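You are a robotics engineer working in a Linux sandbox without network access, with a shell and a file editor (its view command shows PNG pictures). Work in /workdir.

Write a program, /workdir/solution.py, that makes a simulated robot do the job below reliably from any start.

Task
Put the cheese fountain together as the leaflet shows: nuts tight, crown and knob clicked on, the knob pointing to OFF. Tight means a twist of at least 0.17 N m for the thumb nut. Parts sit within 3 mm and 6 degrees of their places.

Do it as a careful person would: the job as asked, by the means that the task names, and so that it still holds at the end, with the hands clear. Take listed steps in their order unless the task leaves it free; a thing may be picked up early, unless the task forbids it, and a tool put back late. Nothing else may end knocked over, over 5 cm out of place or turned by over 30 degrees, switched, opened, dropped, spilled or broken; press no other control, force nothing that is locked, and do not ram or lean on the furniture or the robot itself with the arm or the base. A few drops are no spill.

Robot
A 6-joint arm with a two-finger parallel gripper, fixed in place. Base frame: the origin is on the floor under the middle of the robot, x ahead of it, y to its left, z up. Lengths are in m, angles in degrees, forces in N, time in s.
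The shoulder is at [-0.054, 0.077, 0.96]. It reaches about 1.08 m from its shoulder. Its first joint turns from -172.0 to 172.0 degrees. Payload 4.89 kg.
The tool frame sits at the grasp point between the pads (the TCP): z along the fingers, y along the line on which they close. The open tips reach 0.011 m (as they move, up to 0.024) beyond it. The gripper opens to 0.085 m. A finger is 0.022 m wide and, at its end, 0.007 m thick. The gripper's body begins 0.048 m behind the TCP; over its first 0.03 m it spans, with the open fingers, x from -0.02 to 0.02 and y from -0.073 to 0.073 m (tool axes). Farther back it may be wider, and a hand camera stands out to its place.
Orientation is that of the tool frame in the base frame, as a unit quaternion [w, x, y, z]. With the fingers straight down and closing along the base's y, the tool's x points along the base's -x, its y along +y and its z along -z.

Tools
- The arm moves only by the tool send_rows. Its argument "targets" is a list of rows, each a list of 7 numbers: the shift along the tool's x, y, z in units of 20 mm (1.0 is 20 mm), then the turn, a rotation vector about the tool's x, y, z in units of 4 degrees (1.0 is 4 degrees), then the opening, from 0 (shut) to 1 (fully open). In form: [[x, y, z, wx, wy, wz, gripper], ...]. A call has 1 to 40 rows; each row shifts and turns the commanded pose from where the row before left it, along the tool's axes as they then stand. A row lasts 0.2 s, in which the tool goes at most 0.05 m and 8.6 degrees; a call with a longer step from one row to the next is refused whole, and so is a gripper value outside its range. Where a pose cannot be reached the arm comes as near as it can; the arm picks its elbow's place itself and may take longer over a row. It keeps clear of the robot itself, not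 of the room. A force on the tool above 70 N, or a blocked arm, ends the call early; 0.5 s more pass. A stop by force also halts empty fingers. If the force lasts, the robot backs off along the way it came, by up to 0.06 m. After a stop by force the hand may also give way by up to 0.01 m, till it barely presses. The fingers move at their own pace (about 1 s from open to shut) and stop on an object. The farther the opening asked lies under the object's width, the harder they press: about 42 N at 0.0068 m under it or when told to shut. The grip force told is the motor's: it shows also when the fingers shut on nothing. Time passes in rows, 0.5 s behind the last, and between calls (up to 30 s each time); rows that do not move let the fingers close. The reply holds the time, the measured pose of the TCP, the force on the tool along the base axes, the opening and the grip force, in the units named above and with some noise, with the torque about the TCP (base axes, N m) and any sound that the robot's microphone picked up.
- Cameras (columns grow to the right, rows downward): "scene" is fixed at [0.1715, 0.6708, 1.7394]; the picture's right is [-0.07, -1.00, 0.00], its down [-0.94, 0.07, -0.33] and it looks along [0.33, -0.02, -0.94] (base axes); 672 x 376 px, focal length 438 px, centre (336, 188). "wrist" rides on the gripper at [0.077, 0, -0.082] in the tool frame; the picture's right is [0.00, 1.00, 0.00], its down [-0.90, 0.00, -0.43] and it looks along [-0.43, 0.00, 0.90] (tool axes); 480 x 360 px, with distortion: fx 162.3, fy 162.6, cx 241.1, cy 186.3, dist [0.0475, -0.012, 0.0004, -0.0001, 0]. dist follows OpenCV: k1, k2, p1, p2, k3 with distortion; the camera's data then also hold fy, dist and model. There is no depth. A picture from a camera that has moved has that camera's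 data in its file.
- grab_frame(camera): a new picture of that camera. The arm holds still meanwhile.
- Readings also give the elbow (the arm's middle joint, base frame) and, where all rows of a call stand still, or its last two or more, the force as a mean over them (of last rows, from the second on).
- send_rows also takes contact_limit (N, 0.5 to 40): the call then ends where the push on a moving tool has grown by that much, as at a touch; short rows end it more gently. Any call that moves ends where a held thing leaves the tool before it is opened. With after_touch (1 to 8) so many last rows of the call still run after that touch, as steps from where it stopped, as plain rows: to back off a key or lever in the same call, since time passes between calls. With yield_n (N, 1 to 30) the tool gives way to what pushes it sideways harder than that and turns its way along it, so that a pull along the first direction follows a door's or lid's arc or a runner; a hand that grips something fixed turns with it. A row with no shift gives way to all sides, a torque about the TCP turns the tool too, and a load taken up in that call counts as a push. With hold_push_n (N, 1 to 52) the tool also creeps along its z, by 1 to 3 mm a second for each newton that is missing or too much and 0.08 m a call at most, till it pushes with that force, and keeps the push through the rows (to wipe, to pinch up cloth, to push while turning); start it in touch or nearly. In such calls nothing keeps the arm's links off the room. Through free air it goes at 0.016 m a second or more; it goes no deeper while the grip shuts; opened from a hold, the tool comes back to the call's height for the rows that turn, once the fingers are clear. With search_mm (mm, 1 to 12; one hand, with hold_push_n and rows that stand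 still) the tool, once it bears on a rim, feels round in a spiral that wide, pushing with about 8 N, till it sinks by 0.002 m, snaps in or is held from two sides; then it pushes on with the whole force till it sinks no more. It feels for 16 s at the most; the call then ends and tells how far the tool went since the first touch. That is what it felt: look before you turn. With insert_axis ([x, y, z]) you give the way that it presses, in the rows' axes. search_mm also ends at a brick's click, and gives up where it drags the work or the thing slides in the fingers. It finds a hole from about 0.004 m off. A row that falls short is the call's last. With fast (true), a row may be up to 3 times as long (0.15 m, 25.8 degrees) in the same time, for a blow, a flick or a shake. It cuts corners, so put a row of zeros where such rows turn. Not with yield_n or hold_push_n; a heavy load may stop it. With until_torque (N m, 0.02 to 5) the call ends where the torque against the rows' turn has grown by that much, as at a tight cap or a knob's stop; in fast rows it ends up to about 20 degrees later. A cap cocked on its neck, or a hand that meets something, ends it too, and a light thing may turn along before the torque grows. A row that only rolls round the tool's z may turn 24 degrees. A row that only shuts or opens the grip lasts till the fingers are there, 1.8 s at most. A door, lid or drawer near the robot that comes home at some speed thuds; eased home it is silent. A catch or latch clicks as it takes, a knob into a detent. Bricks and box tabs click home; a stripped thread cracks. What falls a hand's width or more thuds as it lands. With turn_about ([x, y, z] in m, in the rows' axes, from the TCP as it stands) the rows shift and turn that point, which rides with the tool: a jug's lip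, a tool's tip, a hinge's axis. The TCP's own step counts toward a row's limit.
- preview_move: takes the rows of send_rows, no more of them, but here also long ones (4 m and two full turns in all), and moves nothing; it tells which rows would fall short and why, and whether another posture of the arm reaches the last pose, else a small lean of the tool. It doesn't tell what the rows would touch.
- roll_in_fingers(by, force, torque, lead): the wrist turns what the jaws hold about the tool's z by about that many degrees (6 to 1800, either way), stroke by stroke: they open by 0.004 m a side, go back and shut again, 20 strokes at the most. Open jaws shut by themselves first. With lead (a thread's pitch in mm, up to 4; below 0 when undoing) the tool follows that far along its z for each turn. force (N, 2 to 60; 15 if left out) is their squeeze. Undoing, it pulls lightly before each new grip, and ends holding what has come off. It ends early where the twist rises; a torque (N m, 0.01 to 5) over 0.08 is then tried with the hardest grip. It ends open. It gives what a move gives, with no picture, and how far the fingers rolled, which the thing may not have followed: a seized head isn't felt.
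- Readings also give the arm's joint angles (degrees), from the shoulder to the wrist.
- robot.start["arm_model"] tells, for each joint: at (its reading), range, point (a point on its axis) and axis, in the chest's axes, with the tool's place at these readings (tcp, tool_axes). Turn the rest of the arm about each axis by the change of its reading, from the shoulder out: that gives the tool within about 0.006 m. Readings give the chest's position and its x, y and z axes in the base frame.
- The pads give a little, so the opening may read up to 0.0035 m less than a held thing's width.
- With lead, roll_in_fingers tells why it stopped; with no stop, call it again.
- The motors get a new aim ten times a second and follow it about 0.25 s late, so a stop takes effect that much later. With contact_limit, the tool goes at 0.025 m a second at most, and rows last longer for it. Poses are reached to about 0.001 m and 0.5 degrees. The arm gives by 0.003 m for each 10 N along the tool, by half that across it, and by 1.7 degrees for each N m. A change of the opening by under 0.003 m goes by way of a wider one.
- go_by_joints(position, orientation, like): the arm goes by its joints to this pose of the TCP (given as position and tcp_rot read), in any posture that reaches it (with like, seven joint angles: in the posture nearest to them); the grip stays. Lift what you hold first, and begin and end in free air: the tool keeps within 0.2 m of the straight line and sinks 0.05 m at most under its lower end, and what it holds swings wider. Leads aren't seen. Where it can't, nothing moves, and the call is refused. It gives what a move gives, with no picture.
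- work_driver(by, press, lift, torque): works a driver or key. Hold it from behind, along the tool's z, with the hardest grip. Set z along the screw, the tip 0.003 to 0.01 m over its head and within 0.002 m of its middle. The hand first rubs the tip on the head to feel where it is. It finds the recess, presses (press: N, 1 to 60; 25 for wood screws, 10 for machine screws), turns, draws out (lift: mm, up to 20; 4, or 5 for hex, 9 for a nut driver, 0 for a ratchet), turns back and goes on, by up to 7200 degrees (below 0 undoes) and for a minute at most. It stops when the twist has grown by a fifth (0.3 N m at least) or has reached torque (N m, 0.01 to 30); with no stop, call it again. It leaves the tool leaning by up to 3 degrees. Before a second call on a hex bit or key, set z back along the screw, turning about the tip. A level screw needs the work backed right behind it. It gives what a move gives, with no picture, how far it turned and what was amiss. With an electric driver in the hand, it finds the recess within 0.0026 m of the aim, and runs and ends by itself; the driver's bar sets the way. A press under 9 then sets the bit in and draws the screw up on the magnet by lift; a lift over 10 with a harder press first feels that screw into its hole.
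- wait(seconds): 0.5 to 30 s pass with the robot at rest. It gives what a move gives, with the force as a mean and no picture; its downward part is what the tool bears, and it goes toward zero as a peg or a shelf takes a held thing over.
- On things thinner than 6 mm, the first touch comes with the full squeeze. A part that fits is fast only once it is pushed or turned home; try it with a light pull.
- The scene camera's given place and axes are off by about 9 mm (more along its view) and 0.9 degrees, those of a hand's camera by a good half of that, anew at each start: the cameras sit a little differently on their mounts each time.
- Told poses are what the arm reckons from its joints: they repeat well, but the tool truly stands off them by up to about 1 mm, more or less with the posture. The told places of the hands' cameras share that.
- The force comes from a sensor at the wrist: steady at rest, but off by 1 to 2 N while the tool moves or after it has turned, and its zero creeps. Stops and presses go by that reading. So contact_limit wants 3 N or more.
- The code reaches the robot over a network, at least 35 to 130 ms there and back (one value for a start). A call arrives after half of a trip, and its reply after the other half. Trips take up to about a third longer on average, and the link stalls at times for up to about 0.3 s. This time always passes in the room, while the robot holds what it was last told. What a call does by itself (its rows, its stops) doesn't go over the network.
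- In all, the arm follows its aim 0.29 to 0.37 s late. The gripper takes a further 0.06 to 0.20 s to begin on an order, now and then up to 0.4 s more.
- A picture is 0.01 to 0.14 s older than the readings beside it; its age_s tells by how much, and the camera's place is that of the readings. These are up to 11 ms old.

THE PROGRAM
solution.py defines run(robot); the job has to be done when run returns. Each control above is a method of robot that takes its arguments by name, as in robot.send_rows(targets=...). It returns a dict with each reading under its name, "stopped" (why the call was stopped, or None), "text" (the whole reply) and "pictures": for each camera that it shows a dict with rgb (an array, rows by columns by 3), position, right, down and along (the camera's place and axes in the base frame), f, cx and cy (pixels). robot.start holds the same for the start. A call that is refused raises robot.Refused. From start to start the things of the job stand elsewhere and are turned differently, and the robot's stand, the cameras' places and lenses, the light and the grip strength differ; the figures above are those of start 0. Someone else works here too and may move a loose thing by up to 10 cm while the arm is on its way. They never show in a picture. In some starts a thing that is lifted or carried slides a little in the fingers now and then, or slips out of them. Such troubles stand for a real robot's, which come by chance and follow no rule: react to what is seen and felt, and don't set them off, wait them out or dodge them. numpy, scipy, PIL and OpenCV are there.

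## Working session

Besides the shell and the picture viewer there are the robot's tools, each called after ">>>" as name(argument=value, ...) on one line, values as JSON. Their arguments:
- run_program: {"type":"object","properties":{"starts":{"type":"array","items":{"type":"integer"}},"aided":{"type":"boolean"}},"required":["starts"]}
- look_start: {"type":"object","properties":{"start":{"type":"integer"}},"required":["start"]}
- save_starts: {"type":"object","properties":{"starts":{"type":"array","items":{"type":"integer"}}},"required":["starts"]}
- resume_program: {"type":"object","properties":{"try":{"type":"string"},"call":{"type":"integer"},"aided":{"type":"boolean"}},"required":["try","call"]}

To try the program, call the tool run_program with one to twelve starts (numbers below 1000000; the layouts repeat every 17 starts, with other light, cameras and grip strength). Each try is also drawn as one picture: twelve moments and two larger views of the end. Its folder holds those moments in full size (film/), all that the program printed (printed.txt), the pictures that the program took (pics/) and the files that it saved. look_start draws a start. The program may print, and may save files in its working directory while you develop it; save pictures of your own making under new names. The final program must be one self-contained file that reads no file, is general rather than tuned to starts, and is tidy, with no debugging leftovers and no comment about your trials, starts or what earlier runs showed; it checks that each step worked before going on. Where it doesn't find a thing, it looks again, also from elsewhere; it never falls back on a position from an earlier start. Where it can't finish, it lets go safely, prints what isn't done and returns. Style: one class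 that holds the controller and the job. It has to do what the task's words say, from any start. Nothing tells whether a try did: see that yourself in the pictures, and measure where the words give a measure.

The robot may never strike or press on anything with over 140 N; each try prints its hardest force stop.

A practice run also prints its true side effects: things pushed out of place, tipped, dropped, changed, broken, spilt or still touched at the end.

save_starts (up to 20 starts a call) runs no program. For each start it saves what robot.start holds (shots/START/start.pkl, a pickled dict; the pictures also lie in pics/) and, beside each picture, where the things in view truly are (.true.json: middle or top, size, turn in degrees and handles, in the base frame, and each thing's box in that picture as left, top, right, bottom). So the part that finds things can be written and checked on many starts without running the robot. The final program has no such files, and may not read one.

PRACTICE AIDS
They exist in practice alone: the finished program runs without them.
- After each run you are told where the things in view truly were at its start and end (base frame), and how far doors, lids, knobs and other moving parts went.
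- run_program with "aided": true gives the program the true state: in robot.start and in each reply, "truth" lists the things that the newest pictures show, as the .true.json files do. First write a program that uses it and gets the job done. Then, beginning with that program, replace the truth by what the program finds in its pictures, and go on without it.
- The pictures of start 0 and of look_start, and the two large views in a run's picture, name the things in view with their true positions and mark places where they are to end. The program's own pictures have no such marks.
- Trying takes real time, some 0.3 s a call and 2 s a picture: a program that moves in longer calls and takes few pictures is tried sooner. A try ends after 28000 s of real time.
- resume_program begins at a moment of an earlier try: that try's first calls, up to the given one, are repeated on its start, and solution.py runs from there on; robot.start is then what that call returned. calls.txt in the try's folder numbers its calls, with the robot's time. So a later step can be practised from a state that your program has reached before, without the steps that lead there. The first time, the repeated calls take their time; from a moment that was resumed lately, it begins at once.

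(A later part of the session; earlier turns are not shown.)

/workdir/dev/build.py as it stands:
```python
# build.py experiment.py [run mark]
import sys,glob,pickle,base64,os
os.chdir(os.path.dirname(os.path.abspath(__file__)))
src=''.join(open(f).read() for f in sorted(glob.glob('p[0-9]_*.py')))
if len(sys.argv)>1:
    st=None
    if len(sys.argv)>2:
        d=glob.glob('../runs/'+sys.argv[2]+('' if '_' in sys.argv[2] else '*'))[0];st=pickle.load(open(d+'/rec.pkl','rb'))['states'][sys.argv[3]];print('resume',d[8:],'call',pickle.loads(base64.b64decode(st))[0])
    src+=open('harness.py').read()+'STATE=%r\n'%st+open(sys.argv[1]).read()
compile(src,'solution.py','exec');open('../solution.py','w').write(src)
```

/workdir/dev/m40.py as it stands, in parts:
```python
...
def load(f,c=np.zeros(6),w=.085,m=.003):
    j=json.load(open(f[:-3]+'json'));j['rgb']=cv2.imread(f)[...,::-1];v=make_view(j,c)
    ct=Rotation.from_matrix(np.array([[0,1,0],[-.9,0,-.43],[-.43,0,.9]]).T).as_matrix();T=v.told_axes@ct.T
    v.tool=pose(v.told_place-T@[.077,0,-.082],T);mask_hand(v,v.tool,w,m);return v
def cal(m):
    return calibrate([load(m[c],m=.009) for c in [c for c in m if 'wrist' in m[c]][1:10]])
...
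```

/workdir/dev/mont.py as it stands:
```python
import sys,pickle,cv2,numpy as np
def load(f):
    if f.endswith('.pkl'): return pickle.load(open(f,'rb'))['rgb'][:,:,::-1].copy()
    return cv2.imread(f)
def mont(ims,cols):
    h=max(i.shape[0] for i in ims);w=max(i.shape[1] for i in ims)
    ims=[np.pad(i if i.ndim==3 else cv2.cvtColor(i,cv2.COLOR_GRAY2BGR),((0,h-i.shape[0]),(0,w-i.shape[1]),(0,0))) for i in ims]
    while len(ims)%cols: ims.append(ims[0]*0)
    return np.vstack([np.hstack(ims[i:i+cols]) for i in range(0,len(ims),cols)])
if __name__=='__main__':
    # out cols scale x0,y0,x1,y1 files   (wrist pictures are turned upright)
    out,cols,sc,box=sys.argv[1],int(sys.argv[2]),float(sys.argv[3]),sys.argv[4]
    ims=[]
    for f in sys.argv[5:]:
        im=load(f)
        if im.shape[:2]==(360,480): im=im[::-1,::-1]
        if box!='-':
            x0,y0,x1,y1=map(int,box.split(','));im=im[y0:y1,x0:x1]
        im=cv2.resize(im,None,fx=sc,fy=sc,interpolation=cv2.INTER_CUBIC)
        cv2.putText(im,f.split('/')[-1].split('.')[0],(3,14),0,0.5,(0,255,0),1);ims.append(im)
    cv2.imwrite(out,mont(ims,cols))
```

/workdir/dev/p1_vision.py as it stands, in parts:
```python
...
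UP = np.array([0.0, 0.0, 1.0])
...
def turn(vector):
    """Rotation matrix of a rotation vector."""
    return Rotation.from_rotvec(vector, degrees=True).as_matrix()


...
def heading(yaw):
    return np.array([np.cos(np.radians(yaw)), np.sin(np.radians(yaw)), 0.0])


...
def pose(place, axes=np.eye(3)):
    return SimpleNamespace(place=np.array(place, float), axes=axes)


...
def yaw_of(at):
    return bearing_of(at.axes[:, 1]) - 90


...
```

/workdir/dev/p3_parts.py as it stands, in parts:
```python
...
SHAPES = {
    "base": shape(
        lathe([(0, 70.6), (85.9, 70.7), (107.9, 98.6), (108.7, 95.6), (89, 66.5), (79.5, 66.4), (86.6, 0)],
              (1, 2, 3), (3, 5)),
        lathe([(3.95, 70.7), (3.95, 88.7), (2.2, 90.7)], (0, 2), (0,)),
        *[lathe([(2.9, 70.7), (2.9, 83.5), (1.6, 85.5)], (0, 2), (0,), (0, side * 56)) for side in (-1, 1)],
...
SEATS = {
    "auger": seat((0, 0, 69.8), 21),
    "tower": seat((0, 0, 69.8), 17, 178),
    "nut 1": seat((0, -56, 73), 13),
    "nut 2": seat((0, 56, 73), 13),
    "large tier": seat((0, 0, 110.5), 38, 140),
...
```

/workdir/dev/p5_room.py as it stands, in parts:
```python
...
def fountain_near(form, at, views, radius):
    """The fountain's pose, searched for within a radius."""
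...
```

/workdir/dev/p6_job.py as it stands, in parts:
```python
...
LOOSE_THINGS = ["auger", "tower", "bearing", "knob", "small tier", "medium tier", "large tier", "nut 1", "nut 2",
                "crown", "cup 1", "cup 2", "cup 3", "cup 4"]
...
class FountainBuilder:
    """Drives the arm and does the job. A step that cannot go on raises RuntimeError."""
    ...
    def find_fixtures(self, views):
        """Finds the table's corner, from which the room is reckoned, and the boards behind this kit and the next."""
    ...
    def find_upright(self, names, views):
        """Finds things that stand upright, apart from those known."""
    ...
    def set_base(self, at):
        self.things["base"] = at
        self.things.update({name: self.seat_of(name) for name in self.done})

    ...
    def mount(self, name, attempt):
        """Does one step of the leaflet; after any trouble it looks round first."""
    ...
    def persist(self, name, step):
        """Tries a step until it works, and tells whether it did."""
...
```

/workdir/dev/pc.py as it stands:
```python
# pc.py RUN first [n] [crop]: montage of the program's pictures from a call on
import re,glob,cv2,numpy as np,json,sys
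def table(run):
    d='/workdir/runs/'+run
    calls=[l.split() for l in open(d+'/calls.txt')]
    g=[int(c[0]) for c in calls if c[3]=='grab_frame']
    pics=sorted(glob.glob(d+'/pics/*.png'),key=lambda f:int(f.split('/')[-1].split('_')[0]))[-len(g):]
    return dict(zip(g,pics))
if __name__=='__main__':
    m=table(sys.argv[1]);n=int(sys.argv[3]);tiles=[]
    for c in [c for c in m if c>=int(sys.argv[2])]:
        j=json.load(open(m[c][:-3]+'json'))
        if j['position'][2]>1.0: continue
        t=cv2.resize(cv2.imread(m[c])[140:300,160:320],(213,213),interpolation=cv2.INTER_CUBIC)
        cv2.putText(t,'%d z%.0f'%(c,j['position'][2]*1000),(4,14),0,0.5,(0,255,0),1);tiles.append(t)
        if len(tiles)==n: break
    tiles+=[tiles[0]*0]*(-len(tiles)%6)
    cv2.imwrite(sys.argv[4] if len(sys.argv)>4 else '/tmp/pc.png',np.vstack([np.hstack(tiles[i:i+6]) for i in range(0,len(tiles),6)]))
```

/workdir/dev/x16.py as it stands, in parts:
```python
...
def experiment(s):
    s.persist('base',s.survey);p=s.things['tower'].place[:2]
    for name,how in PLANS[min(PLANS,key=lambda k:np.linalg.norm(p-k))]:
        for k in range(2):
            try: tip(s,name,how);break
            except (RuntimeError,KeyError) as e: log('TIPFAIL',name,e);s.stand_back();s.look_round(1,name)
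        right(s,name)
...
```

>>> run_program(starts=[44010,55028,17003,17011,17025,17040])

```text
start 44010: the program ran to its end; ended at 893 s after 370 calls; force stops 0; side effects: none; picture: runs/039_start44010/film.png
truly, at the start (base frame, m): fountain base middle [0.373, 0.7, 0.789], turned -45.0 degrees; auger middle [0.485, 0.497, 0.839], turned -10.0 degrees; fountain tower middle [0.529, 0.64, 0.824], turned 44.0 degrees; large fountain tier middle [0.245, 0.907, 0.758], turned -45.0 degrees; medium fountain tier middle [0.144, 0.804, 0.756], turned -45.0 degrees; small fountain tier middle [0.174, 0.652, 0.755], turned -36.0 degrees; auger bearing middle [0.433, 0.399, 0.757], turned -133.0 degrees; thumb nut middle [0.265, 0.564, 0.751], turned 109.0 degrees; thumb nut middle [0.079, 0.727, 0.751], turned 79.0 degrees; fountain crown middle [0.297, 0.468, 0.753], turned -64.0 degrees; heat knob middle [0.371, 0.431, 0.749], turned -168.0 degrees; auger rest middle [0.485, 0.497, 0.754], turned -10.0 degrees
truly, at the end (base frame, m): fountain base middle [0.373, 0.699, 0.789], turned -44.0 degrees; fountain tower middle [0.389, 0.718, 0.894], turned 136.0 degrees; large fountain tier middle [0.389, 0.717, 0.869], turned -22.0 degrees; medium fountain tier middle [0.389, 0.717, 0.909], turned -59.0 degrees; small fountain tier middle [0.389, 0.718, 0.944], turned -50.0 degrees; auger bearing middle [0.389, 0.717, 0.99], turned -97.0 degrees; fountain crown middle [0.389, 0.718, 0.981], turned -69.0 degrees; heat knob middle [0.299, 0.621, 0.789], turned -42.0 degrees; auger rest middle [0.485, 0.497, 0.754], turned -10.0 degrees
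truly, parts that move: mini oven timer dial turns from 0 (shut) to 270 (open) degrees: 0 at the start, 0 to 0 on the way, 0 at the end; mini oven temperature dial turns from 0 (shut) to 270 (open) degrees: 0 at the start, 0 to 0 on the way, 0 at the end
The fountain is together.

start 55028: the program ran to its end; ended at 949 s after 387 calls; force stops 0; side effects: none; picture: runs/039_start55028/film.png
truly, at the start (base frame, m): fountain base middle [0.36, 0.65, 0.789], turned -46.0 degrees; auger middle [0.529, 0.426, 0.839], turned -63.0 degrees; fountain tower middle [0.639, 0.561, 0.824], turned -111.0 degrees; large fountain tier middle [0.261, 0.841, 0.758], turned -36.0 degrees; medium fountain tier middle [0.111, 0.73, 0.756], turned -44.0 degrees; small fountain tier middle [0.218, 0.545, 0.755], turned -44.0 degrees; auger bearing middle [0.523, 0.574, 0.757], turned -141.0 degrees; thumb nut middle [0.393, 0.457, 0.751], turned 167.0 degrees; thumb nut middle [0.325, 0.44, 0.751], turned -138.0 degrees; fountain crown middle [0.47, 0.494, 0.753], turned -62.0 degrees; heat knob middle [0.445, 0.387, 0.749], turned 117.0 degrees; hot dip cup middle [0.494, 0.274, 0.774], turned 5.0 degrees; auger rest middle [0.529, 0.426, 0.754], turned -63.0 degrees; mild dip cup middle [0.559, 0.332, 0.774], turned 105.0 degrees; mild dip cup middle [0.617, 0.401, 0.774], turned 55.0 degrees
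truly, at the end (base frame, m): fountain base middle [0.358, 0.652, 0.789], turned -46.0 degrees; fountain tower middle [0.374, 0.669, 0.894], turned -46.0 degrees; large fountain tier middle [0.374, 0.67, 0.869], turned -4.0 degrees; medium fountain tier middle [0.374, 0.669, 0.909], turned -60.0 degrees; small fountain tier middle [0.374, 0.669, 0.944], turned -31.0 degrees; auger bearing middle [0.375, 0.669, 0.99], turned -146.0 degrees; fountain crown middle [0.374, 0.669, 0.981], turned -39.0 degrees; heat knob middle [0.281, 0.577, 0.789], turned -46.0 degrees; auger rest middle [0.529, 0.426, 0.754], turned -63.0 degrees
The fountain is together.

start 17003: the program ran to its end; ended at 1102 s after 473 calls; force stops 0; side effects: none; picture: runs/039_start17003/film.png
truly, at the start (base frame, m): fountain base middle [0.465, 0.741, 0.789], turned -45.0 degrees; auger middle [0.648, 0.67, 0.839], turned -71.0 degrees; fountain tower middle [0.784, 0.756, 0.824], turned -145.0 degrees; large fountain tier middle [0.369, 0.939, 0.758], turned -45.0 degrees; medium fountain tier middle [0.224, 0.852, 0.756], turned -66.0 degrees; small fountain tier middle [0.285, 0.701, 0.755], turned -46.0 degrees; auger bearing middle [0.476, 0.523, 0.757], turned 81.0 degrees; thumb nut middle [0.622, 0.498, 0.751], turned 57.0 degrees; thumb nut middle [0.335, 0.582, 0.751], turned -83.0 degrees; fountain crown middle [0.59, 0.6, 0.753], turned -48.0 degrees; heat knob middle [0.556, 0.489, 0.749], turned 14.0 degrees
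truly, at the end (base frame, m): fountain base middle [0.463, 0.741, 0.789], turned -45.0 degrees; fountain tower middle [0.481, 0.758, 0.894], turned 135.0 degrees; large fountain tier middle [0.481, 0.759, 0.868], turned -12.0 degrees; medium fountain tier middle [0.481, 0.758, 0.909], turned -81.0 degrees; small fountain tier middle [0.481, 0.758, 0.944], turned -37.0 degrees; auger bearing middle [0.481, 0.758, 0.99], turned 75.0 degrees; thumb nut middle [0.52, 0.718, 0.824], turned -113.0 degrees; fountain crown middle [0.481, 0.758, 0.981], turned -33.0 degrees; heat knob middle [0.387, 0.665, 0.789], turned -44.0 degrees; auger rest middle [0.648, 0.67, 0.754], turned -71.0 degrees; fountain leaflet middle [0.608, 0.959, 0.873], turned -46.0 degrees
The fountain is together.

start 17011: the program ran to its end; ended at 1019 s after 426 calls; force stops 0; side effects: none; picture: runs/039_start17011/film.png
truly, at the start (base frame, m): fountain base middle [0.536, 0.67, 0.789], turned -45.0 degrees; auger middle [0.65, 0.524, 0.839], turned -54.0 degrees; fountain tower middle [0.802, 0.622, 0.824], turned -169.0 degrees; large fountain tier middle [0.415, 0.869, 0.758], turned -150.0 degrees; medium fountain tier middle [0.238, 0.711, 0.756], turned -101.0 degrees; small fountain tier middle [0.351, 0.641, 0.755], turned -45.0 degrees; auger bearing middle [0.71, 0.482, 0.757], turned -30.0 degrees; thumb nut middle [0.409, 0.496, 0.751], turned 76.0 degrees; thumb nut middle [0.395, 0.563, 0.751], turned -155.0 degrees; fountain crown middle [0.587, 0.451, 0.753], turned -154.0 degrees; heat knob middle [0.54, 0.392, 0.749], turned 129.0 degrees; mini oven timer dial middle [0.045, 0.934, 1.03], turned to 0.0 degrees (shut 0.0, open 270.0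)
truly, at the end (base frame, m): fountain base middle [0.533, 0.671, 0.789], turned -44.0 degrees; fountain tower middle [0.549, 0.69, 0.894], turned 136.0 degrees; large fountain tier middle [0.549, 0.69, 0.868], turned -140.0 degrees; medium fountain tier middle [0.549, 0.689, 0.909], turned -121.0 degrees; small fountain tier middle [0.549, 0.69, 0.944], turned -53.0 degrees; auger bearing middle [0.55, 0.69, 0.99], turned -21.0 degrees; fountain crown middle [0.549, 0.69, 0.981], turned -144.0 degrees; heat knob middle [0.458, 0.594, 0.789], turned -44.0 degrees; auger rest middle [0.65, 0.524, 0.754], turned -54.0 degrees
truly, parts that move: mini oven timer dial turns from 0 (shut) to 270 (open) degrees: 0 at the start, 0 to 0 on the way, 0 at the end
The fountain is together.

start 17025: the program ran to its end; ended at 1136 s after 492 calls; force stops 0; side effects: none; picture: runs/039_start17025/film.png
truly, at the start (base frame, m): fountain base middle [0.571, 0.705, 0.789], turned -45.0 degrees; auger middle [0.726, 0.521, 0.839], turned -45.0 degrees; fountain tower middle [0.843, 0.648, 0.824], turned -119.0 degrees; large fountain tier middle [0.487, 0.904, 0.758], turned -142.0 degrees; medium fountain tier middle [0.317, 0.811, 0.756], turned 65.0 degrees; small fountain tier middle [0.388, 0.663, 0.755], turned -38.0 degrees; auger bearing middle [0.541, 0.48, 0.757], turned 173.0 degrees; thumb nut middle [0.431, 0.598, 0.751], turned -139.0 degrees; thumb nut middle [0.466, 0.533, 0.751], turned 62.0 degrees; fountain crown middle [0.702, 0.603, 0.753], turned -47.0 degrees; heat knob middle [0.607, 0.468, 0.749], turned -137.0 degrees; mini oven timer dial middle [0.081, 0.97, 1.03], turned to 0.0 degrees (shut 0.0, open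 270.0)
truly, at the end (base frame, m): fountain base middle [0.57, 0.705, 0.789], turned -45.0 degrees; fountain tower middle [0.588, 0.723, 0.894], turned -45.0 degrees; large fountain tier middle [0.588, 0.723, 0.869], turned -115.0 degrees; medium fountain tier middle [0.588, 0.723, 0.908], turned 42.0 degrees; small fountain tier middle [0.588, 0.723, 0.944], turned -49.0 degrees; auger bearing middle [0.588, 0.723, 0.99], turned 163.0 degrees; fountain crown middle [0.588, 0.723, 0.981], turned -67.0 degrees; heat knob middle [0.495, 0.628, 0.789], turned -44.0 degrees; auger rest middle [0.726, 0.521, 0.754], turned -45.0 degrees
truly, parts that move: mini oven timer dial turns from 0 (shut) to 270 (open) degrees: 0 at the start, 0 to 0 on the way, 0 at the end; mini oven temperature dial turns from 0 (shut) to 270 (open) degrees: 0 at the start, 0 to 0 on the way, 0 at the end
nut 2: it is not where it was
The fountain is together.

start 17040: the program ran to its end; ended at 974 s after 445 calls; force stops 0; side effects: none; picture: runs/039_start17040/film.png
truly, at the start (base frame, m): fountain base middle [0.47, 0.751, 0.789], turned -45.0 degrees; auger middle [0.668, 0.566, 0.839], turned -36.0 degrees; fountain tower middle [0.711, 0.686, 0.824], turned -79.0 degrees; large fountain tier middle [0.364, 0.973, 0.758], turned 74.0 degrees; medium fountain tier middle [0.195, 0.793, 0.756], turned 138.0 degrees; small fountain tier middle [0.275, 0.7, 0.755], turned -42.0 degrees; auger bearing middle [0.491, 0.542, 0.757], turned 122.0 degrees; thumb nut middle [0.289, 0.872, 0.751], turned 133.0 degrees; thumb nut middle [0.413, 0.521, 0.751], turned -176.0 degrees; fountain crown middle [0.539, 0.598, 0.753], turned -46.0 degrees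; heat knob middle [0.587, 0.482, 0.749], turned -173.0 degrees; hot dip cup middle [0.599, 0.381, 0.774], turned 5.0 degrees; mild dip cup middle [0.665, 0.438, 0.774], turned 105.0 degrees; tasting spoon middle [0.704, 0.308, 0.793], turned -45.0 degrees; mild dip cup middle [0.723, 0.507, 0.774], turned 55.0 degrees; auger rest middle [0.668, 0.566, 0.754], turned -36.0 degrees
truly, at the end (base frame, m): fountain base middle [0.468, 0.75, 0.789], turned -44.0 degrees; fountain tower middle [0.486, 0.768, 0.894], turned -44.0 degrees; large fountain tier middle [0.485, 0.768, 0.868], turned 102.0 degrees; medium fountain tier middle [0.486, 0.769, 0.909], turned 124.0 degrees; small fountain tier middle [0.486, 0.768, 0.944], turned -51.0 degrees; auger bearing middle [0.486, 0.769, 0.99], turned 132.0 degrees; fountain crown middle [0.486, 0.768, 0.981], turned -42.0 degrees; heat knob middle [0.393, 0.674, 0.789], turned -44.0 degrees; auger rest middle [0.668, 0.566, 0.754], turned -36.0 degrees
truly, parts that move: mini oven timer dial turns from 0 (shut) to 270 (open) degrees: 0 at the start, 0 to 0 on the way, 0 at the end; mini oven temperature dial turns from 0 (shut) to 270 (open) degrees: 0 at the start, 0 to 0 on the way, 0 at the end
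The fountain is together.
```

```bash
cd /workdir/dev; sed -n 357,366p ../runs/035_start44010/calls.txt | tr '\n' ';'; echo; sed -n 352,361p ../runs/035_start55028/calls.txt | tr '\n' ';'; echo; cat > m44.py <<'E'
from m40 import *
import pickle,base64
out={}
for run in ('035_start44010','035_start55028'):
    m=table(run);s=FountainBuilder.__new__(FountainBuilder);s.correction=cal(m);s.things={};s.done=[]
    views=[load(m[c],s.correction) for c in [c for c in m if 'wrist' in m[c]][1:10]]
    t=views[0].tool;g=pose([*(t.place+0.12*heading(yaw_of(t)))[:2],.74],turn(yaw_of(t)*UP))
    s.room=s.things['base']=fountain_near(SHAPES['base'],g,views,0.05);s.find_fixtures(views[:7]);s.find_upright(LOOSE_THINGS,views[:7])
    s.done=list(SEATS)[:-1];s.set_base(s.things['base']);del s.things['knob'];s.opening=0
    print(run,s.things['base'].place,list(s.things));out[run]=base64.b64encode(pickle.dumps(vars(s))).decode()
    open('x17_%s.py'%run[9:],'w').write('def experiment(s):\n    s.__dict__.update(pickle.loads(base64.b64decode(%r)))\n    print(s.persist("knob",lambda a:s.mount("knob",a+1)));s.persist("hand",s.leave)\n'%out[run])
E
python3 m44.py; python3 build.py x17_44010.py
```

```text
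357 870.2 s grab_frame;358 871.8 s send_rows;359 874.5 s send_rows;360 874.5 s grab_frame;361 877.9 s send_rows;362 879.0 s send_rows;363 882.1 s send_rows;364 885.3 s send_rows;365 885.3 s grab_frame;366 887.7 s send_rows;
352 903.0 s grab_frame;353 904.8 s send_rows;354 907.5 s send_rows;355 907.6 s grab_frame;356 910.5 s send_rows;357 911.9 s send_rows;358 915.0 s send_rows;359 919.3 s send_rows;360 919.4 s grab_frame;361 921.8 s send_rows;
035_start44010 [0.39119109 0.71641562 0.74113274] ['base', 'leaflet 1', 'leaflet 2', 'auger', 'rest', 'tower', 'bearing', 'small tier', 'medium tier', 'large tier', 'nut 1', 'nut 2', 'crown', 'cup 1', 'cup 2', 'cup 3', 'cup 4']
035_start55028 [0.3780935  0.66665996 0.74109123] ['base', 'leaflet 1', 'leaflet 2', 'auger', 'rest', 'tower', 'bearing', 'small tier', 'medium tier', 'large tier', 'nut 1', 'nut 2', 'crown', 'cup 1', 'cup 2', 'cup 3']
```

>>> resume_program(try="035_start44010", call=363)

```text
start 44010: the program ran to its end; ended at 1084 s after 80 calls; force stops 0; side effects: none; picture: runs/040_start44010/film.png
truly, at the start (base frame, m): fountain base middle [0.373, 0.7, 0.789], turned -45.0 degrees; auger middle [0.485, 0.497, 0.839], turned -10.0 degrees; fountain tower middle [0.529, 0.64, 0.824], turned 44.0 degrees; large fountain tier middle [0.245, 0.907, 0.758], turned -45.0 degrees; medium fountain tier middle [0.144, 0.804, 0.756], turned -45.0 degrees; small fountain tier middle [0.174, 0.652, 0.755], turned -36.0 degrees; auger bearing middle [0.433, 0.399, 0.757], turned -133.0 degrees; thumb nut middle [0.265, 0.564, 0.751], turned 109.0 degrees; thumb nut middle [0.079, 0.727, 0.751], turned 79.0 degrees; fountain crown middle [0.297, 0.468, 0.753], turned -64.0 degrees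; heat knob middle [0.371, 0.431, 0.749], turned -168.0 degrees; auger rest middle [0.485, 0.497, 0.754], turned -10.0 degrees
truly, at the end (base frame, m): fountain base middle [0.373, 0.699, 0.789], turned -43.0 degrees; fountain tower middle [0.389, 0.718, 0.894], turned 137.0 degrees; large fountain tier middle [0.389, 0.718, 0.869], turned -22.0 degrees; medium fountain tier middle [0.389, 0.718, 0.909], turned -59.0 degrees; small fountain tier middle [0.389, 0.718, 0.944], turned -50.0 degrees; auger bearing middle [0.39, 0.718, 0.99], turned -108.0 degrees; fountain crown middle [0.389, 0.718, 0.981], turned -66.0 degrees; heat knob middle [0.299, 0.621, 0.789], turned -44.0 degrees; auger rest middle [0.485, 0.497, 0.754], turned -10.0 degrees
truly, parts that move: mini oven timer dial turns from 0 (shut) to 270 (open) degrees: 0 at the start, 0 to 0 on the way, 0 at the end; mini oven temperature dial turns from 0 (shut) to 270 (open) degrees: 0 at the start, 0 to 0 on the way, 0 at the end
True
```

```bash
cd /workdir/dev; python3 build.py x17_55028.py
```

```text
(no output)
```

>>> resume_program(try="035_start55028", call=358)

```text
start 55028: the program ran to its end; ended at 1215 s after 115 calls; force stops 0; side effects: none; picture: runs/041_start55028/film.png
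truly, at the start (base frame, m): fountain base middle [0.36, 0.65, 0.789], turned -46.0 degrees; auger middle [0.529, 0.426, 0.839], turned -63.0 degrees; fountain tower middle [0.639, 0.561, 0.824], turned -111.0 degrees; large fountain tier middle [0.261, 0.841, 0.758], turned -36.0 degrees; medium fountain tier middle [0.111, 0.73, 0.756], turned -44.0 degrees; small fountain tier middle [0.218, 0.545, 0.755], turned -44.0 degrees; auger bearing middle [0.523, 0.574, 0.757], turned -141.0 degrees; thumb nut middle [0.393, 0.457, 0.751], turned 167.0 degrees; thumb nut middle [0.325, 0.44, 0.751], turned -138.0 degrees; fountain crown middle [0.47, 0.494, 0.753], turned -62.0 degrees; heat knob middle [0.445, 0.387, 0.749], turned 117.0 degrees; hot dip cup middle [0.494, 0.274, 0.774], turned 5.0 degrees; auger rest middle [0.529, 0.426, 0.754], turned -63.0 degrees; mild dip cup middle [0.559, 0.332, 0.774], turned 105.0 degrees; mild dip cup middle [0.617, 0.401, 0.774], turned 55.0 degrees
truly, at the end (base frame, m): fountain base middle [0.358, 0.651, 0.789], turned -46.0 degrees; fountain tower middle [0.375, 0.669, 0.894], turned -46.0 degrees; large fountain tier middle [0.375, 0.669, 0.869], turned -2.0 degrees; medium fountain tier middle [0.375, 0.669, 0.909], turned -66.0 degrees; small fountain tier middle [0.375, 0.669, 0.944], turned -33.0 degrees; auger bearing middle [0.376, 0.669, 0.99], turned -169.0 degrees; fountain crown middle [0.375, 0.669, 0.981], turned -42.0 degrees; heat knob middle [0.281, 0.576, 0.789], turned -46.0 degrees; auger rest middle [0.529, 0.426, 0.754], turned -63.0 degrees
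True
```

```bash
cd /workdir/dev; python3 build.py; cmp ../solution.py final_v3.py && echo plain; ./U 040; ./U 041
```

```text
plain
-- 040_start44010
STRAY knob s0.63 t180|RIGHT knob tilt 180 w29 p48 least 70|STRAY knob s0.60 t0
-- 041_start55028
STRAY knob s0.61 t180|RIGHT knob tilt 180 w29 p66 least 65|STRAY knob s0.52 t83|RIGHT knob tilt 83 w29 p23 least 15|STRAY knob s0.63 t0
```

```bash
cd /workdir/dev; python3 build.py; cmp ../solution.py final_v3.py && echo same; wc -l ../solution.py; ls /workdir; ls /workdir/runs 2>/dev/null | tail -20
```

```text
same
1802 ../solution.py
dev
pics
runs
shots
solution.py
start0
v
035_start66021
036_start1003
036_start18
036_start3147
036_start316
036_start320
036_start322
037_start316
038_start1003
038_start3147
038_start320
038_start322
039_start17003
039_start17011
039_start17025
039_start17040
039_start44010
039_start55028
040_start44010
041_start55028
```

```bash
cd /workdir/dev; cat ends.py; python3 ends.py 039
```

```text
import sys,glob,cv2,numpy as np
from mont import mont
ims=[]
for d in sorted(sum([glob.glob('../runs/%s_*'%a) for a in sys.argv[1:]],[])):
    im=cv2.imread(sorted(glob.glob(d+'/film/*'))[-1]);im=cv2.resize(im,(400,224),interpolation=cv2.INTER_AREA)
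    cv2.putText(im,d.split('start')[1],(3,16),0,0.6,(0,255,0),2);ims.append(im)
cv2.imwrite('/tmp/ends.png',mont(ims,4 if len(ims)>6 else 3))
```

View /tmp/ends.png

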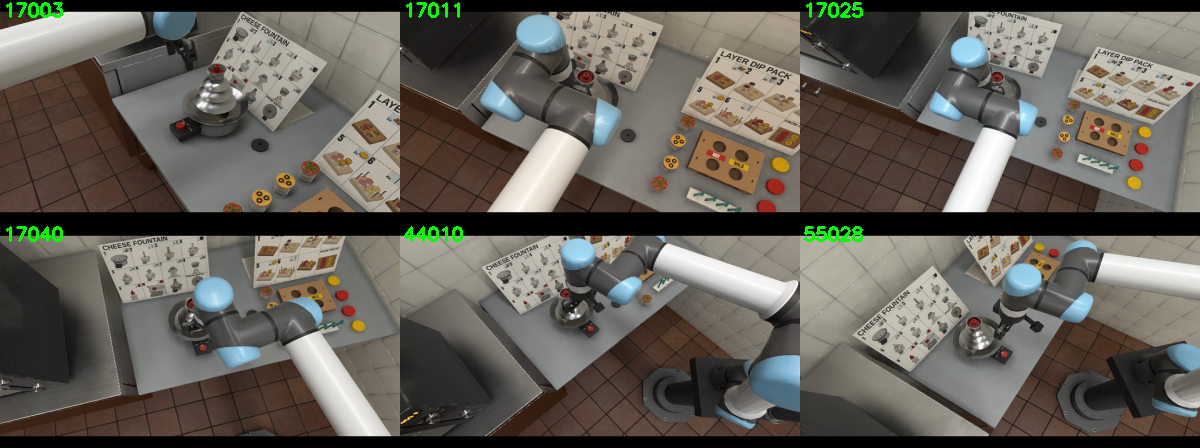

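>>> run_program(starts=[17058,17082,170000,170018,170038,170056])

```text
start 17058: the program ran to its end; ended at 1021 s after 427 calls; force stops 0; side effects: none; picture: runs/042_start17058/film.png
truly, at the start (base frame, m): fountain base middle [0.465, 0.741, 0.789], turned -45.0 degrees; auger middle [0.681, 0.573, 0.839], turned -39.0 degrees; fountain tower middle [0.769, 0.694, 0.824], turned 69.0 degrees; large fountain tier middle [0.359, 0.948, 0.758], turned 59.0 degrees; medium fountain tier middle [0.216, 0.818, 0.756], turned -50.0 degrees; small fountain tier middle [0.276, 0.714, 0.755], turned -45.0 degrees; auger bearing middle [0.448, 0.506, 0.757], turned 3.0 degrees; thumb nut middle [0.603, 0.655, 0.751], turned -79.0 degrees; thumb nut middle [0.6, 0.539, 0.751], turned 69.0 degrees; fountain crown middle [0.536, 0.566, 0.753], turned 137.0 degrees; heat knob middle [0.381, 0.568, 0.749], turned -125.0 degrees
truly, at the end (base frame, m): fountain base middle [0.464, 0.74, 0.789], turned -43.0 degrees; fountain tower middle [0.482, 0.758, 0.894], turned 137.0 degrees; large fountain tier middle [0.482, 0.758, 0.869], turned 88.0 degrees; medium fountain tier middle [0.482, 0.758, 0.908], turned -68.0 degrees; small fountain tier middle [0.482, 0.758, 0.944], turned -59.0 degrees; auger bearing middle [0.482, 0.758, 0.99], turned -4.0 degrees; fountain crown middle [0.482, 0.758, 0.981], turned 149.0 degrees; heat knob middle [0.391, 0.661, 0.789], turned -42.0 degrees; fountain leaflet middle [0.629, 0.96, 0.873], turned -44.0 degrees
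The fountain is together.

start 17082: the program ran to its end; ended at 973 s after 392 calls; force stops 0; side effects: none; picture: runs/042_start17082/film.png
truly, at the start (base frame, m): fountain base middle [0.373, 0.7, 0.789], turned -45.0 degrees; auger middle [0.485, 0.497, 0.839], turned -10.0 degrees; fountain tower middle [0.529, 0.64, 0.824], turned 44.0 degrees; large fountain tier middle [0.245, 0.907, 0.758], turned -45.0 degrees; medium fountain tier middle [0.144, 0.804, 0.756], turned -45.0 degrees; small fountain tier middle [0.174, 0.652, 0.755], turned -36.0 degrees; auger bearing middle [0.433, 0.399, 0.757], turned -133.0 degrees; thumb nut middle [0.265, 0.564, 0.751], turned 109.0 degrees; thumb nut middle [0.079, 0.727, 0.751], turned 79.0 degrees; fountain crown middle [0.297, 0.468, 0.753], turned -64.0 degrees; heat knob middle [0.371, 0.431, 0.749], turned -168.0 degrees; hot dip cup middle [0.494, 0.345, 0.774], turned 5.0 degrees; mild dip cup middle [0.559, 0.402, 0.774], turned 105.0 degrees; tasting spoon middle [0.598, 0.272, 0.793], turned -45.0 degrees; tasting spoon middle [0.624, 0.245, 0.793], turned -45.0 degrees; auger rest middle [0.485, 0.497, 0.754], turned -10.0 degrees
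truly, at the end (base frame, m): fountain base middle [0.37, 0.702, 0.789], turned -45.0 degrees; fountain tower middle [0.388, 0.72, 0.894], turned 135.0 degrees; large fountain tier middle [0.388, 0.72, 0.868], turned -17.0 degrees; medium fountain tier middle [0.388, 0.72, 0.909], turned -54.0 degrees; small fountain tier middle [0.388, 0.72, 0.944], turned -52.0 degrees; auger bearing middle [0.388, 0.72, 0.99], turned -87.0 degrees; fountain crown middle [0.388, 0.72, 0.981], turned -61.0 degrees; heat knob middle [0.294, 0.626, 0.789], turned -46.0 degrees; auger rest middle [0.485, 0.497, 0.754], turned -10.0 degrees
truly, parts that move: mini oven timer dial turns from 0 (shut) to 270 (open) degrees: 0 at the start, 0 to 0 on the way, 0 at the end
crown: it is not where it was
The fountain is together.

start 170000: the program ran to its end; ended at 275 s after 115 calls; force stops 0; side effects: none; picture: runs/042_start170000/film.png
truly, at the start (base frame, m): fountain base middle [0.465, 0.741, 0.789], turned -45.0 degrees; auger middle [0.667, 0.576, 0.839], turned -48.0 degrees; fountain tower middle [0.698, 0.658, 0.824], turned -42.0 degrees; large fountain tier middle [0.387, 0.94, 0.758], turned -45.0 degrees; medium fountain tier middle [0.265, 0.866, 0.756], turned -44.0 degrees; small fountain tier middle [0.279, 0.708, 0.755], turned -46.0 degrees; auger bearing middle [0.584, 0.477, 0.757], turned 8.0 degrees; thumb nut middle [0.494, 0.497, 0.751], turned 20.0 degrees; thumb nut middle [0.494, 0.563, 0.751], turned 146.0 degrees; fountain crown middle [0.583, 0.628, 0.753], turned -60.0 degrees; heat knob middle [0.383, 0.575, 0.749], turned -103.0 degrees
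truly, at the end (base frame, m): fountain base middle [0.465, 0.741, 0.789], turned -45.0 degrees; auger middle [0.482, 0.758, 0.9], turned -42.0 degrees; fountain tower middle [0.257, 0.795, 0.766], turned -67.0 degrees; large fountain tier middle [0.387, 0.94, 0.758], turned -45.0 degrees; medium fountain tier middle [0.265, 0.868, 0.756], turned -44.0 degrees; small fountain tier middle [0.279, 0.708, 0.755], turned -46.0 degrees; auger bearing middle [0.584, 0.477, 0.757], turned 8.0 degrees; thumb nut middle [0.494, 0.563, 0.751], turned 146.0 degrees; fountain crown middle [0.583, 0.628, 0.753], turned -60.0 degrees; heat knob middle [0.383, 0.575, 0.749], turned -103.0 degrees
truly, parts that move: mini oven timer dial turns from 0 (shut) to 270 (open) degrees: 0 at the start, 0 to 0 on the way, 0 at the end
tower: it slipped out of the fingers
tower: there is no free way for the hand
tower: there is no free way for the hand
tower: there is no free way for the hand
tower: there is no free way for the hand
tower: there is no free way for the hand
tower: there is no free way for the hand
tower: there is no free way for the hand
hand: there is no free way for the hand
hand: there is no free way for the hand
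hand: there is no free way for the hand
hand: there is no free way for the hand
hand: there is no free way for the hand
hand: there is no free way for the hand
hand: there is no free way for the hand
hand: there is no free way for the hand
Not done: tower, nut 1, nut 2, large tier, medium tier, small tier, crown, bearing, knob

start 170018: the program ran to its end; ended at 920 s after 380 calls; force stops 0; side effects: none; picture: runs/042_start170018/film.png
truly, at the start (base frame, m): fountain base middle [0.465, 0.67, 0.789], turned -45.0 degrees; auger middle [0.676, 0.517, 0.839], turned -76.0 degrees; fountain tower middle [0.747, 0.656, 0.824], turned 21.0 degrees; large fountain tier middle [0.361, 0.852, 0.758], turned -133.0 degrees; medium fountain tier middle [0.199, 0.75, 0.756], turned -63.0 degrees; small fountain tier middle [0.275, 0.631, 0.755], turned -50.0 degrees; auger bearing middle [0.607, 0.434, 0.757], turned 99.0 degrees; thumb nut middle [0.513, 0.396, 0.751], turned -112.0 degrees; thumb nut middle [0.383, 0.481, 0.751], turned -3.0 degrees; fountain crown middle [0.544, 0.508, 0.753], turned -41.0 degrees; heat knob middle [0.339, 0.562, 0.749], turned -136.0 degrees; hot dip cup middle [0.6, 0.31, 0.774], turned 5.0 degrees
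truly, at the end (base frame, m): fountain base middle [0.462, 0.671, 0.789], turned -45.0 degrees; fountain tower middle [0.48, 0.69, 0.894], turned -45.0 degrees; large fountain tier middle [0.48, 0.69, 0.868], turned -107.0 degrees; medium fountain tier middle [0.48, 0.689, 0.909], turned -85.0 degrees; small fountain tier middle [0.48, 0.69, 0.944], turned -60.0 degrees; auger bearing middle [0.48, 0.69, 0.99], turned 118.0 degrees; fountain crown middle [0.48, 0.69, 0.981], turned -32.0 degrees; heat knob middle [0.386, 0.596, 0.789], turned -45.0 degrees; auger rest middle [0.676, 0.517, 0.754], turned -76.0 degrees
truly, parts that move: mini oven temperature dial turns from 0 (shut) to 270 (open) degrees: 0 at the start, 0 to 0 on the way, 0 at the end
The fountain is together.

start 170038: the program ran to its end; ended at 1092 s after 477 calls; force stops 0; side effects: none; picture: runs/042_start170038/film.png
truly, at the start (base frame, m): fountain base middle [0.465, 0.741, 0.789], turned -45.0 degrees; auger middle [0.557, 0.481, 0.839], turned -84.0 degrees; fountain tower middle [0.731, 0.685, 0.824], turned -51.0 degrees; large fountain tier middle [0.384, 0.944, 0.758], turned -52.0 degrees; medium fountain tier middle [0.228, 0.828, 0.756], turned -36.0 degrees; small fountain tier middle [0.28, 0.711, 0.755], turned -45.0 degrees; auger bearing middle [0.385, 0.577, 0.757], turned -98.0 degrees; thumb nut middle [0.257, 0.632, 0.751], turned -136.0 degrees; thumb nut middle [0.415, 0.513, 0.751], turned -67.0 degrees; fountain crown middle [0.637, 0.632, 0.753], turned -99.0 degrees; heat knob middle [0.325, 0.608, 0.749], turned -28.0 degrees; tasting spoon middle [0.704, 0.308, 0.793], turned -45.0 degrees; tasting spoon middle [0.731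, 0.281, 0.793], turned -45.0 degrees; hot dip cup middle [0.6, 0.38, 0.774], turned 5.0 degrees; tasting spoon middle [0.757, 0.254, 0.793], turned -45.0 degrees; tasting spoon middle [0.784, 0.227, 0.793], turned -45.0 degrees
truly, at the end (base frame, m): fountain base middle [0.464, 0.738, 0.789], turned -44.0 degrees; fountain tower middle [0.481, 0.757, 0.894], turned -44.0 degrees; large fountain tier middle [0.481, 0.757, 0.869], turned -19.0 degrees; medium fountain tier middle [0.481, 0.757, 0.908], turned -50.0 degrees; small fountain tier middle [0.481, 0.757, 0.944], turned -45.0 degrees; auger bearing middle [0.482, 0.757, 0.99], turned -117.0 degrees; fountain crown middle [0.481, 0.757, 0.981], turned -88.0 degrees; heat knob middle [0.39, 0.66, 0.789], turned -43.0 degrees; auger rest middle [0.557, 0.481, 0.754], turned -84.0 degrees
The fountain is together.

start 170056: the program ran to its end; ended at 886 s after 368 calls; force stops 0; side effects: none; picture: runs/042_start170056/film.png
truly, at the start (base frame, m): fountain base middle [0.43, 0.64, 0.789], turned -44.0 degrees; auger middle [0.641, 0.481, 0.839], turned -46.0 degrees; fountain tower middle [0.775, 0.631, 0.824], turned 70.0 degrees; large fountain tier middle [0.331, 0.835, 0.758], turned -45.0 degrees; medium fountain tier middle [0.135, 0.677, 0.756], turned 43.0 degrees; small fountain tier middle [0.245, 0.605, 0.755], turned -45.0 degrees; auger bearing middle [0.558, 0.411, 0.757], turned 126.0 degrees; thumb nut middle [0.364, 0.444, 0.751], turned -11.0 degrees; thumb nut middle [0.611, 0.578, 0.751], turned 146.0 degrees; fountain crown middle [0.522, 0.502, 0.753], turned -27.0 degrees; heat knob middle [0.472, 0.3, 0.749], turned -40.0 degrees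; hot dip cup middle [0.564, 0.274, 0.774], turned 5.0 degrees; tasting spoon middle [0.668, 0.201, 0.793], turned -45.0 degrees; tasting spoon middle [0.695, 0.175, 0.793], turned -45.0 degrees; mild dip cup middle [0.63, 0.332, 0.774], turned 105.0 degrees; tasting spoon middle [0.722, 0.148, 0.793], turned -45.0 degrees
truly, at the end (base frame, m): fountain base middle [0.429, 0.642, 0.789], turned -44.0 degrees; fountain tower middle [0.445, 0.66, 0.894], turned 135.0 degrees; large fountain tier middle [0.445, 0.661, 0.869], turned -18.0 degrees; medium fountain tier middle [0.445, 0.66, 0.908], turned 17.0 degrees; small fountain tier middle [0.445, 0.66, 0.944], turned -54.0 degrees; auger bearing middle [0.446, 0.66, 0.99], turned 135.0 degrees; fountain crown middle [0.445, 0.66, 0.981], turned -18.0 degrees; heat knob middle [0.354, 0.565, 0.789], turned -44.0 degrees; fountain leaflet middle [0.557, 0.874, 0.873], turned -45.0 degrees; auger rest middle [0.641, 0.481, 0.754], turned -46.0 degrees
The fountain is together.
```

View /workdir/runs/042_start170000/film.png

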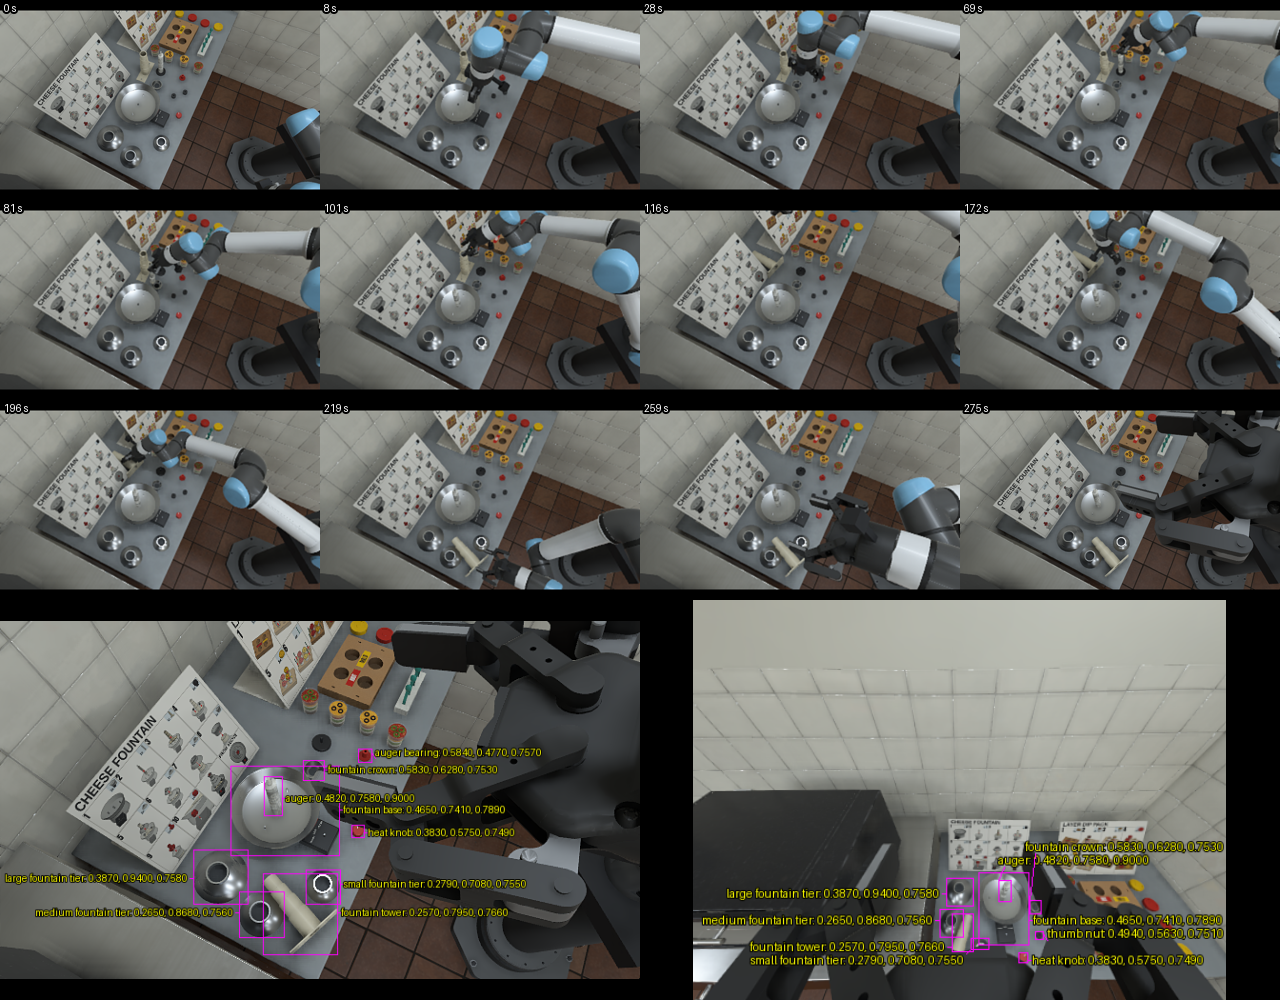

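```bash
cd /workdir/runs/042_start170000; ls; ls pics | tail -30; tail -45 calls.txt | cut -c1-260
```

```text
calls.txt
film
film.png
pics
printed.txt
solution.py
059_wrist.json
059_wrist.png
065_wrist.json
065_wrist.png
067_wrist.json
067_wrist.png
070_wrist.json
070_wrist.png
072_wrist.json
072_wrist.png
074_wrist.json
074_wrist.png
077_wrist.json
077_wrist.png
079_wrist.json
079_wrist.png
082_wrist.json
082_wrist.png
084_wrist.json
084_wrist.png
086_wrist.json
086_wrist.png
090_wrist.json
090_wrist.png
092_wrist.json
092_wrist.png
097_wrist.json
097_wrist.png
100_wrist.json
100_wrist.png
71 186.0 s send_rows
72 190.0 s send_rows
73 190.1 s grab_frame
74 192.9 s send_rows
75 193.0 s grab_frame
76 194.1 s send_rows
77 196.3 s send_rows
78 198.9 s send_rows
79 199.0 s grab_frame
80 206.8 s send_rows
81 206.9 s grab_frame
82 209.5 s send_rows
83 211.6 s send_rows
84 212.8 s send_rows
85 215.0 s send_rows
86 216.1 s send_rows
87 219.0 s send_rows
88 220.5 s send_rows
89 223.5 s send_rows
90 224.7 s send_rows
91 227.7 s send_rows
92 228.7 s send_rows
93 231.7 s send_rows
94 232.7 s send_rows
95 235.7 s send_rows
96 236.7 s send_rows
97 239.7 s send_rows
98 240.6 s send_rows
99 243.6 s send_rows
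100 244.6 s send_rows
101 247.6 s send_rows
102 248.5 s send_rows
103 251.5 s send_rows
104 252.5 s send_rows
105 255.5 s send_rows
106 256.4 s send_rows
107 259.4 s send_rows
108 260.4 s send_rows
109 263.4 s send_rows
110 264.3 s send_rows
111 267.3 s send_rows
112 268.3 s send_rows
113 271.3 s send_rows
114 272.3 s send_rows
115 275.4 s send_rows
```

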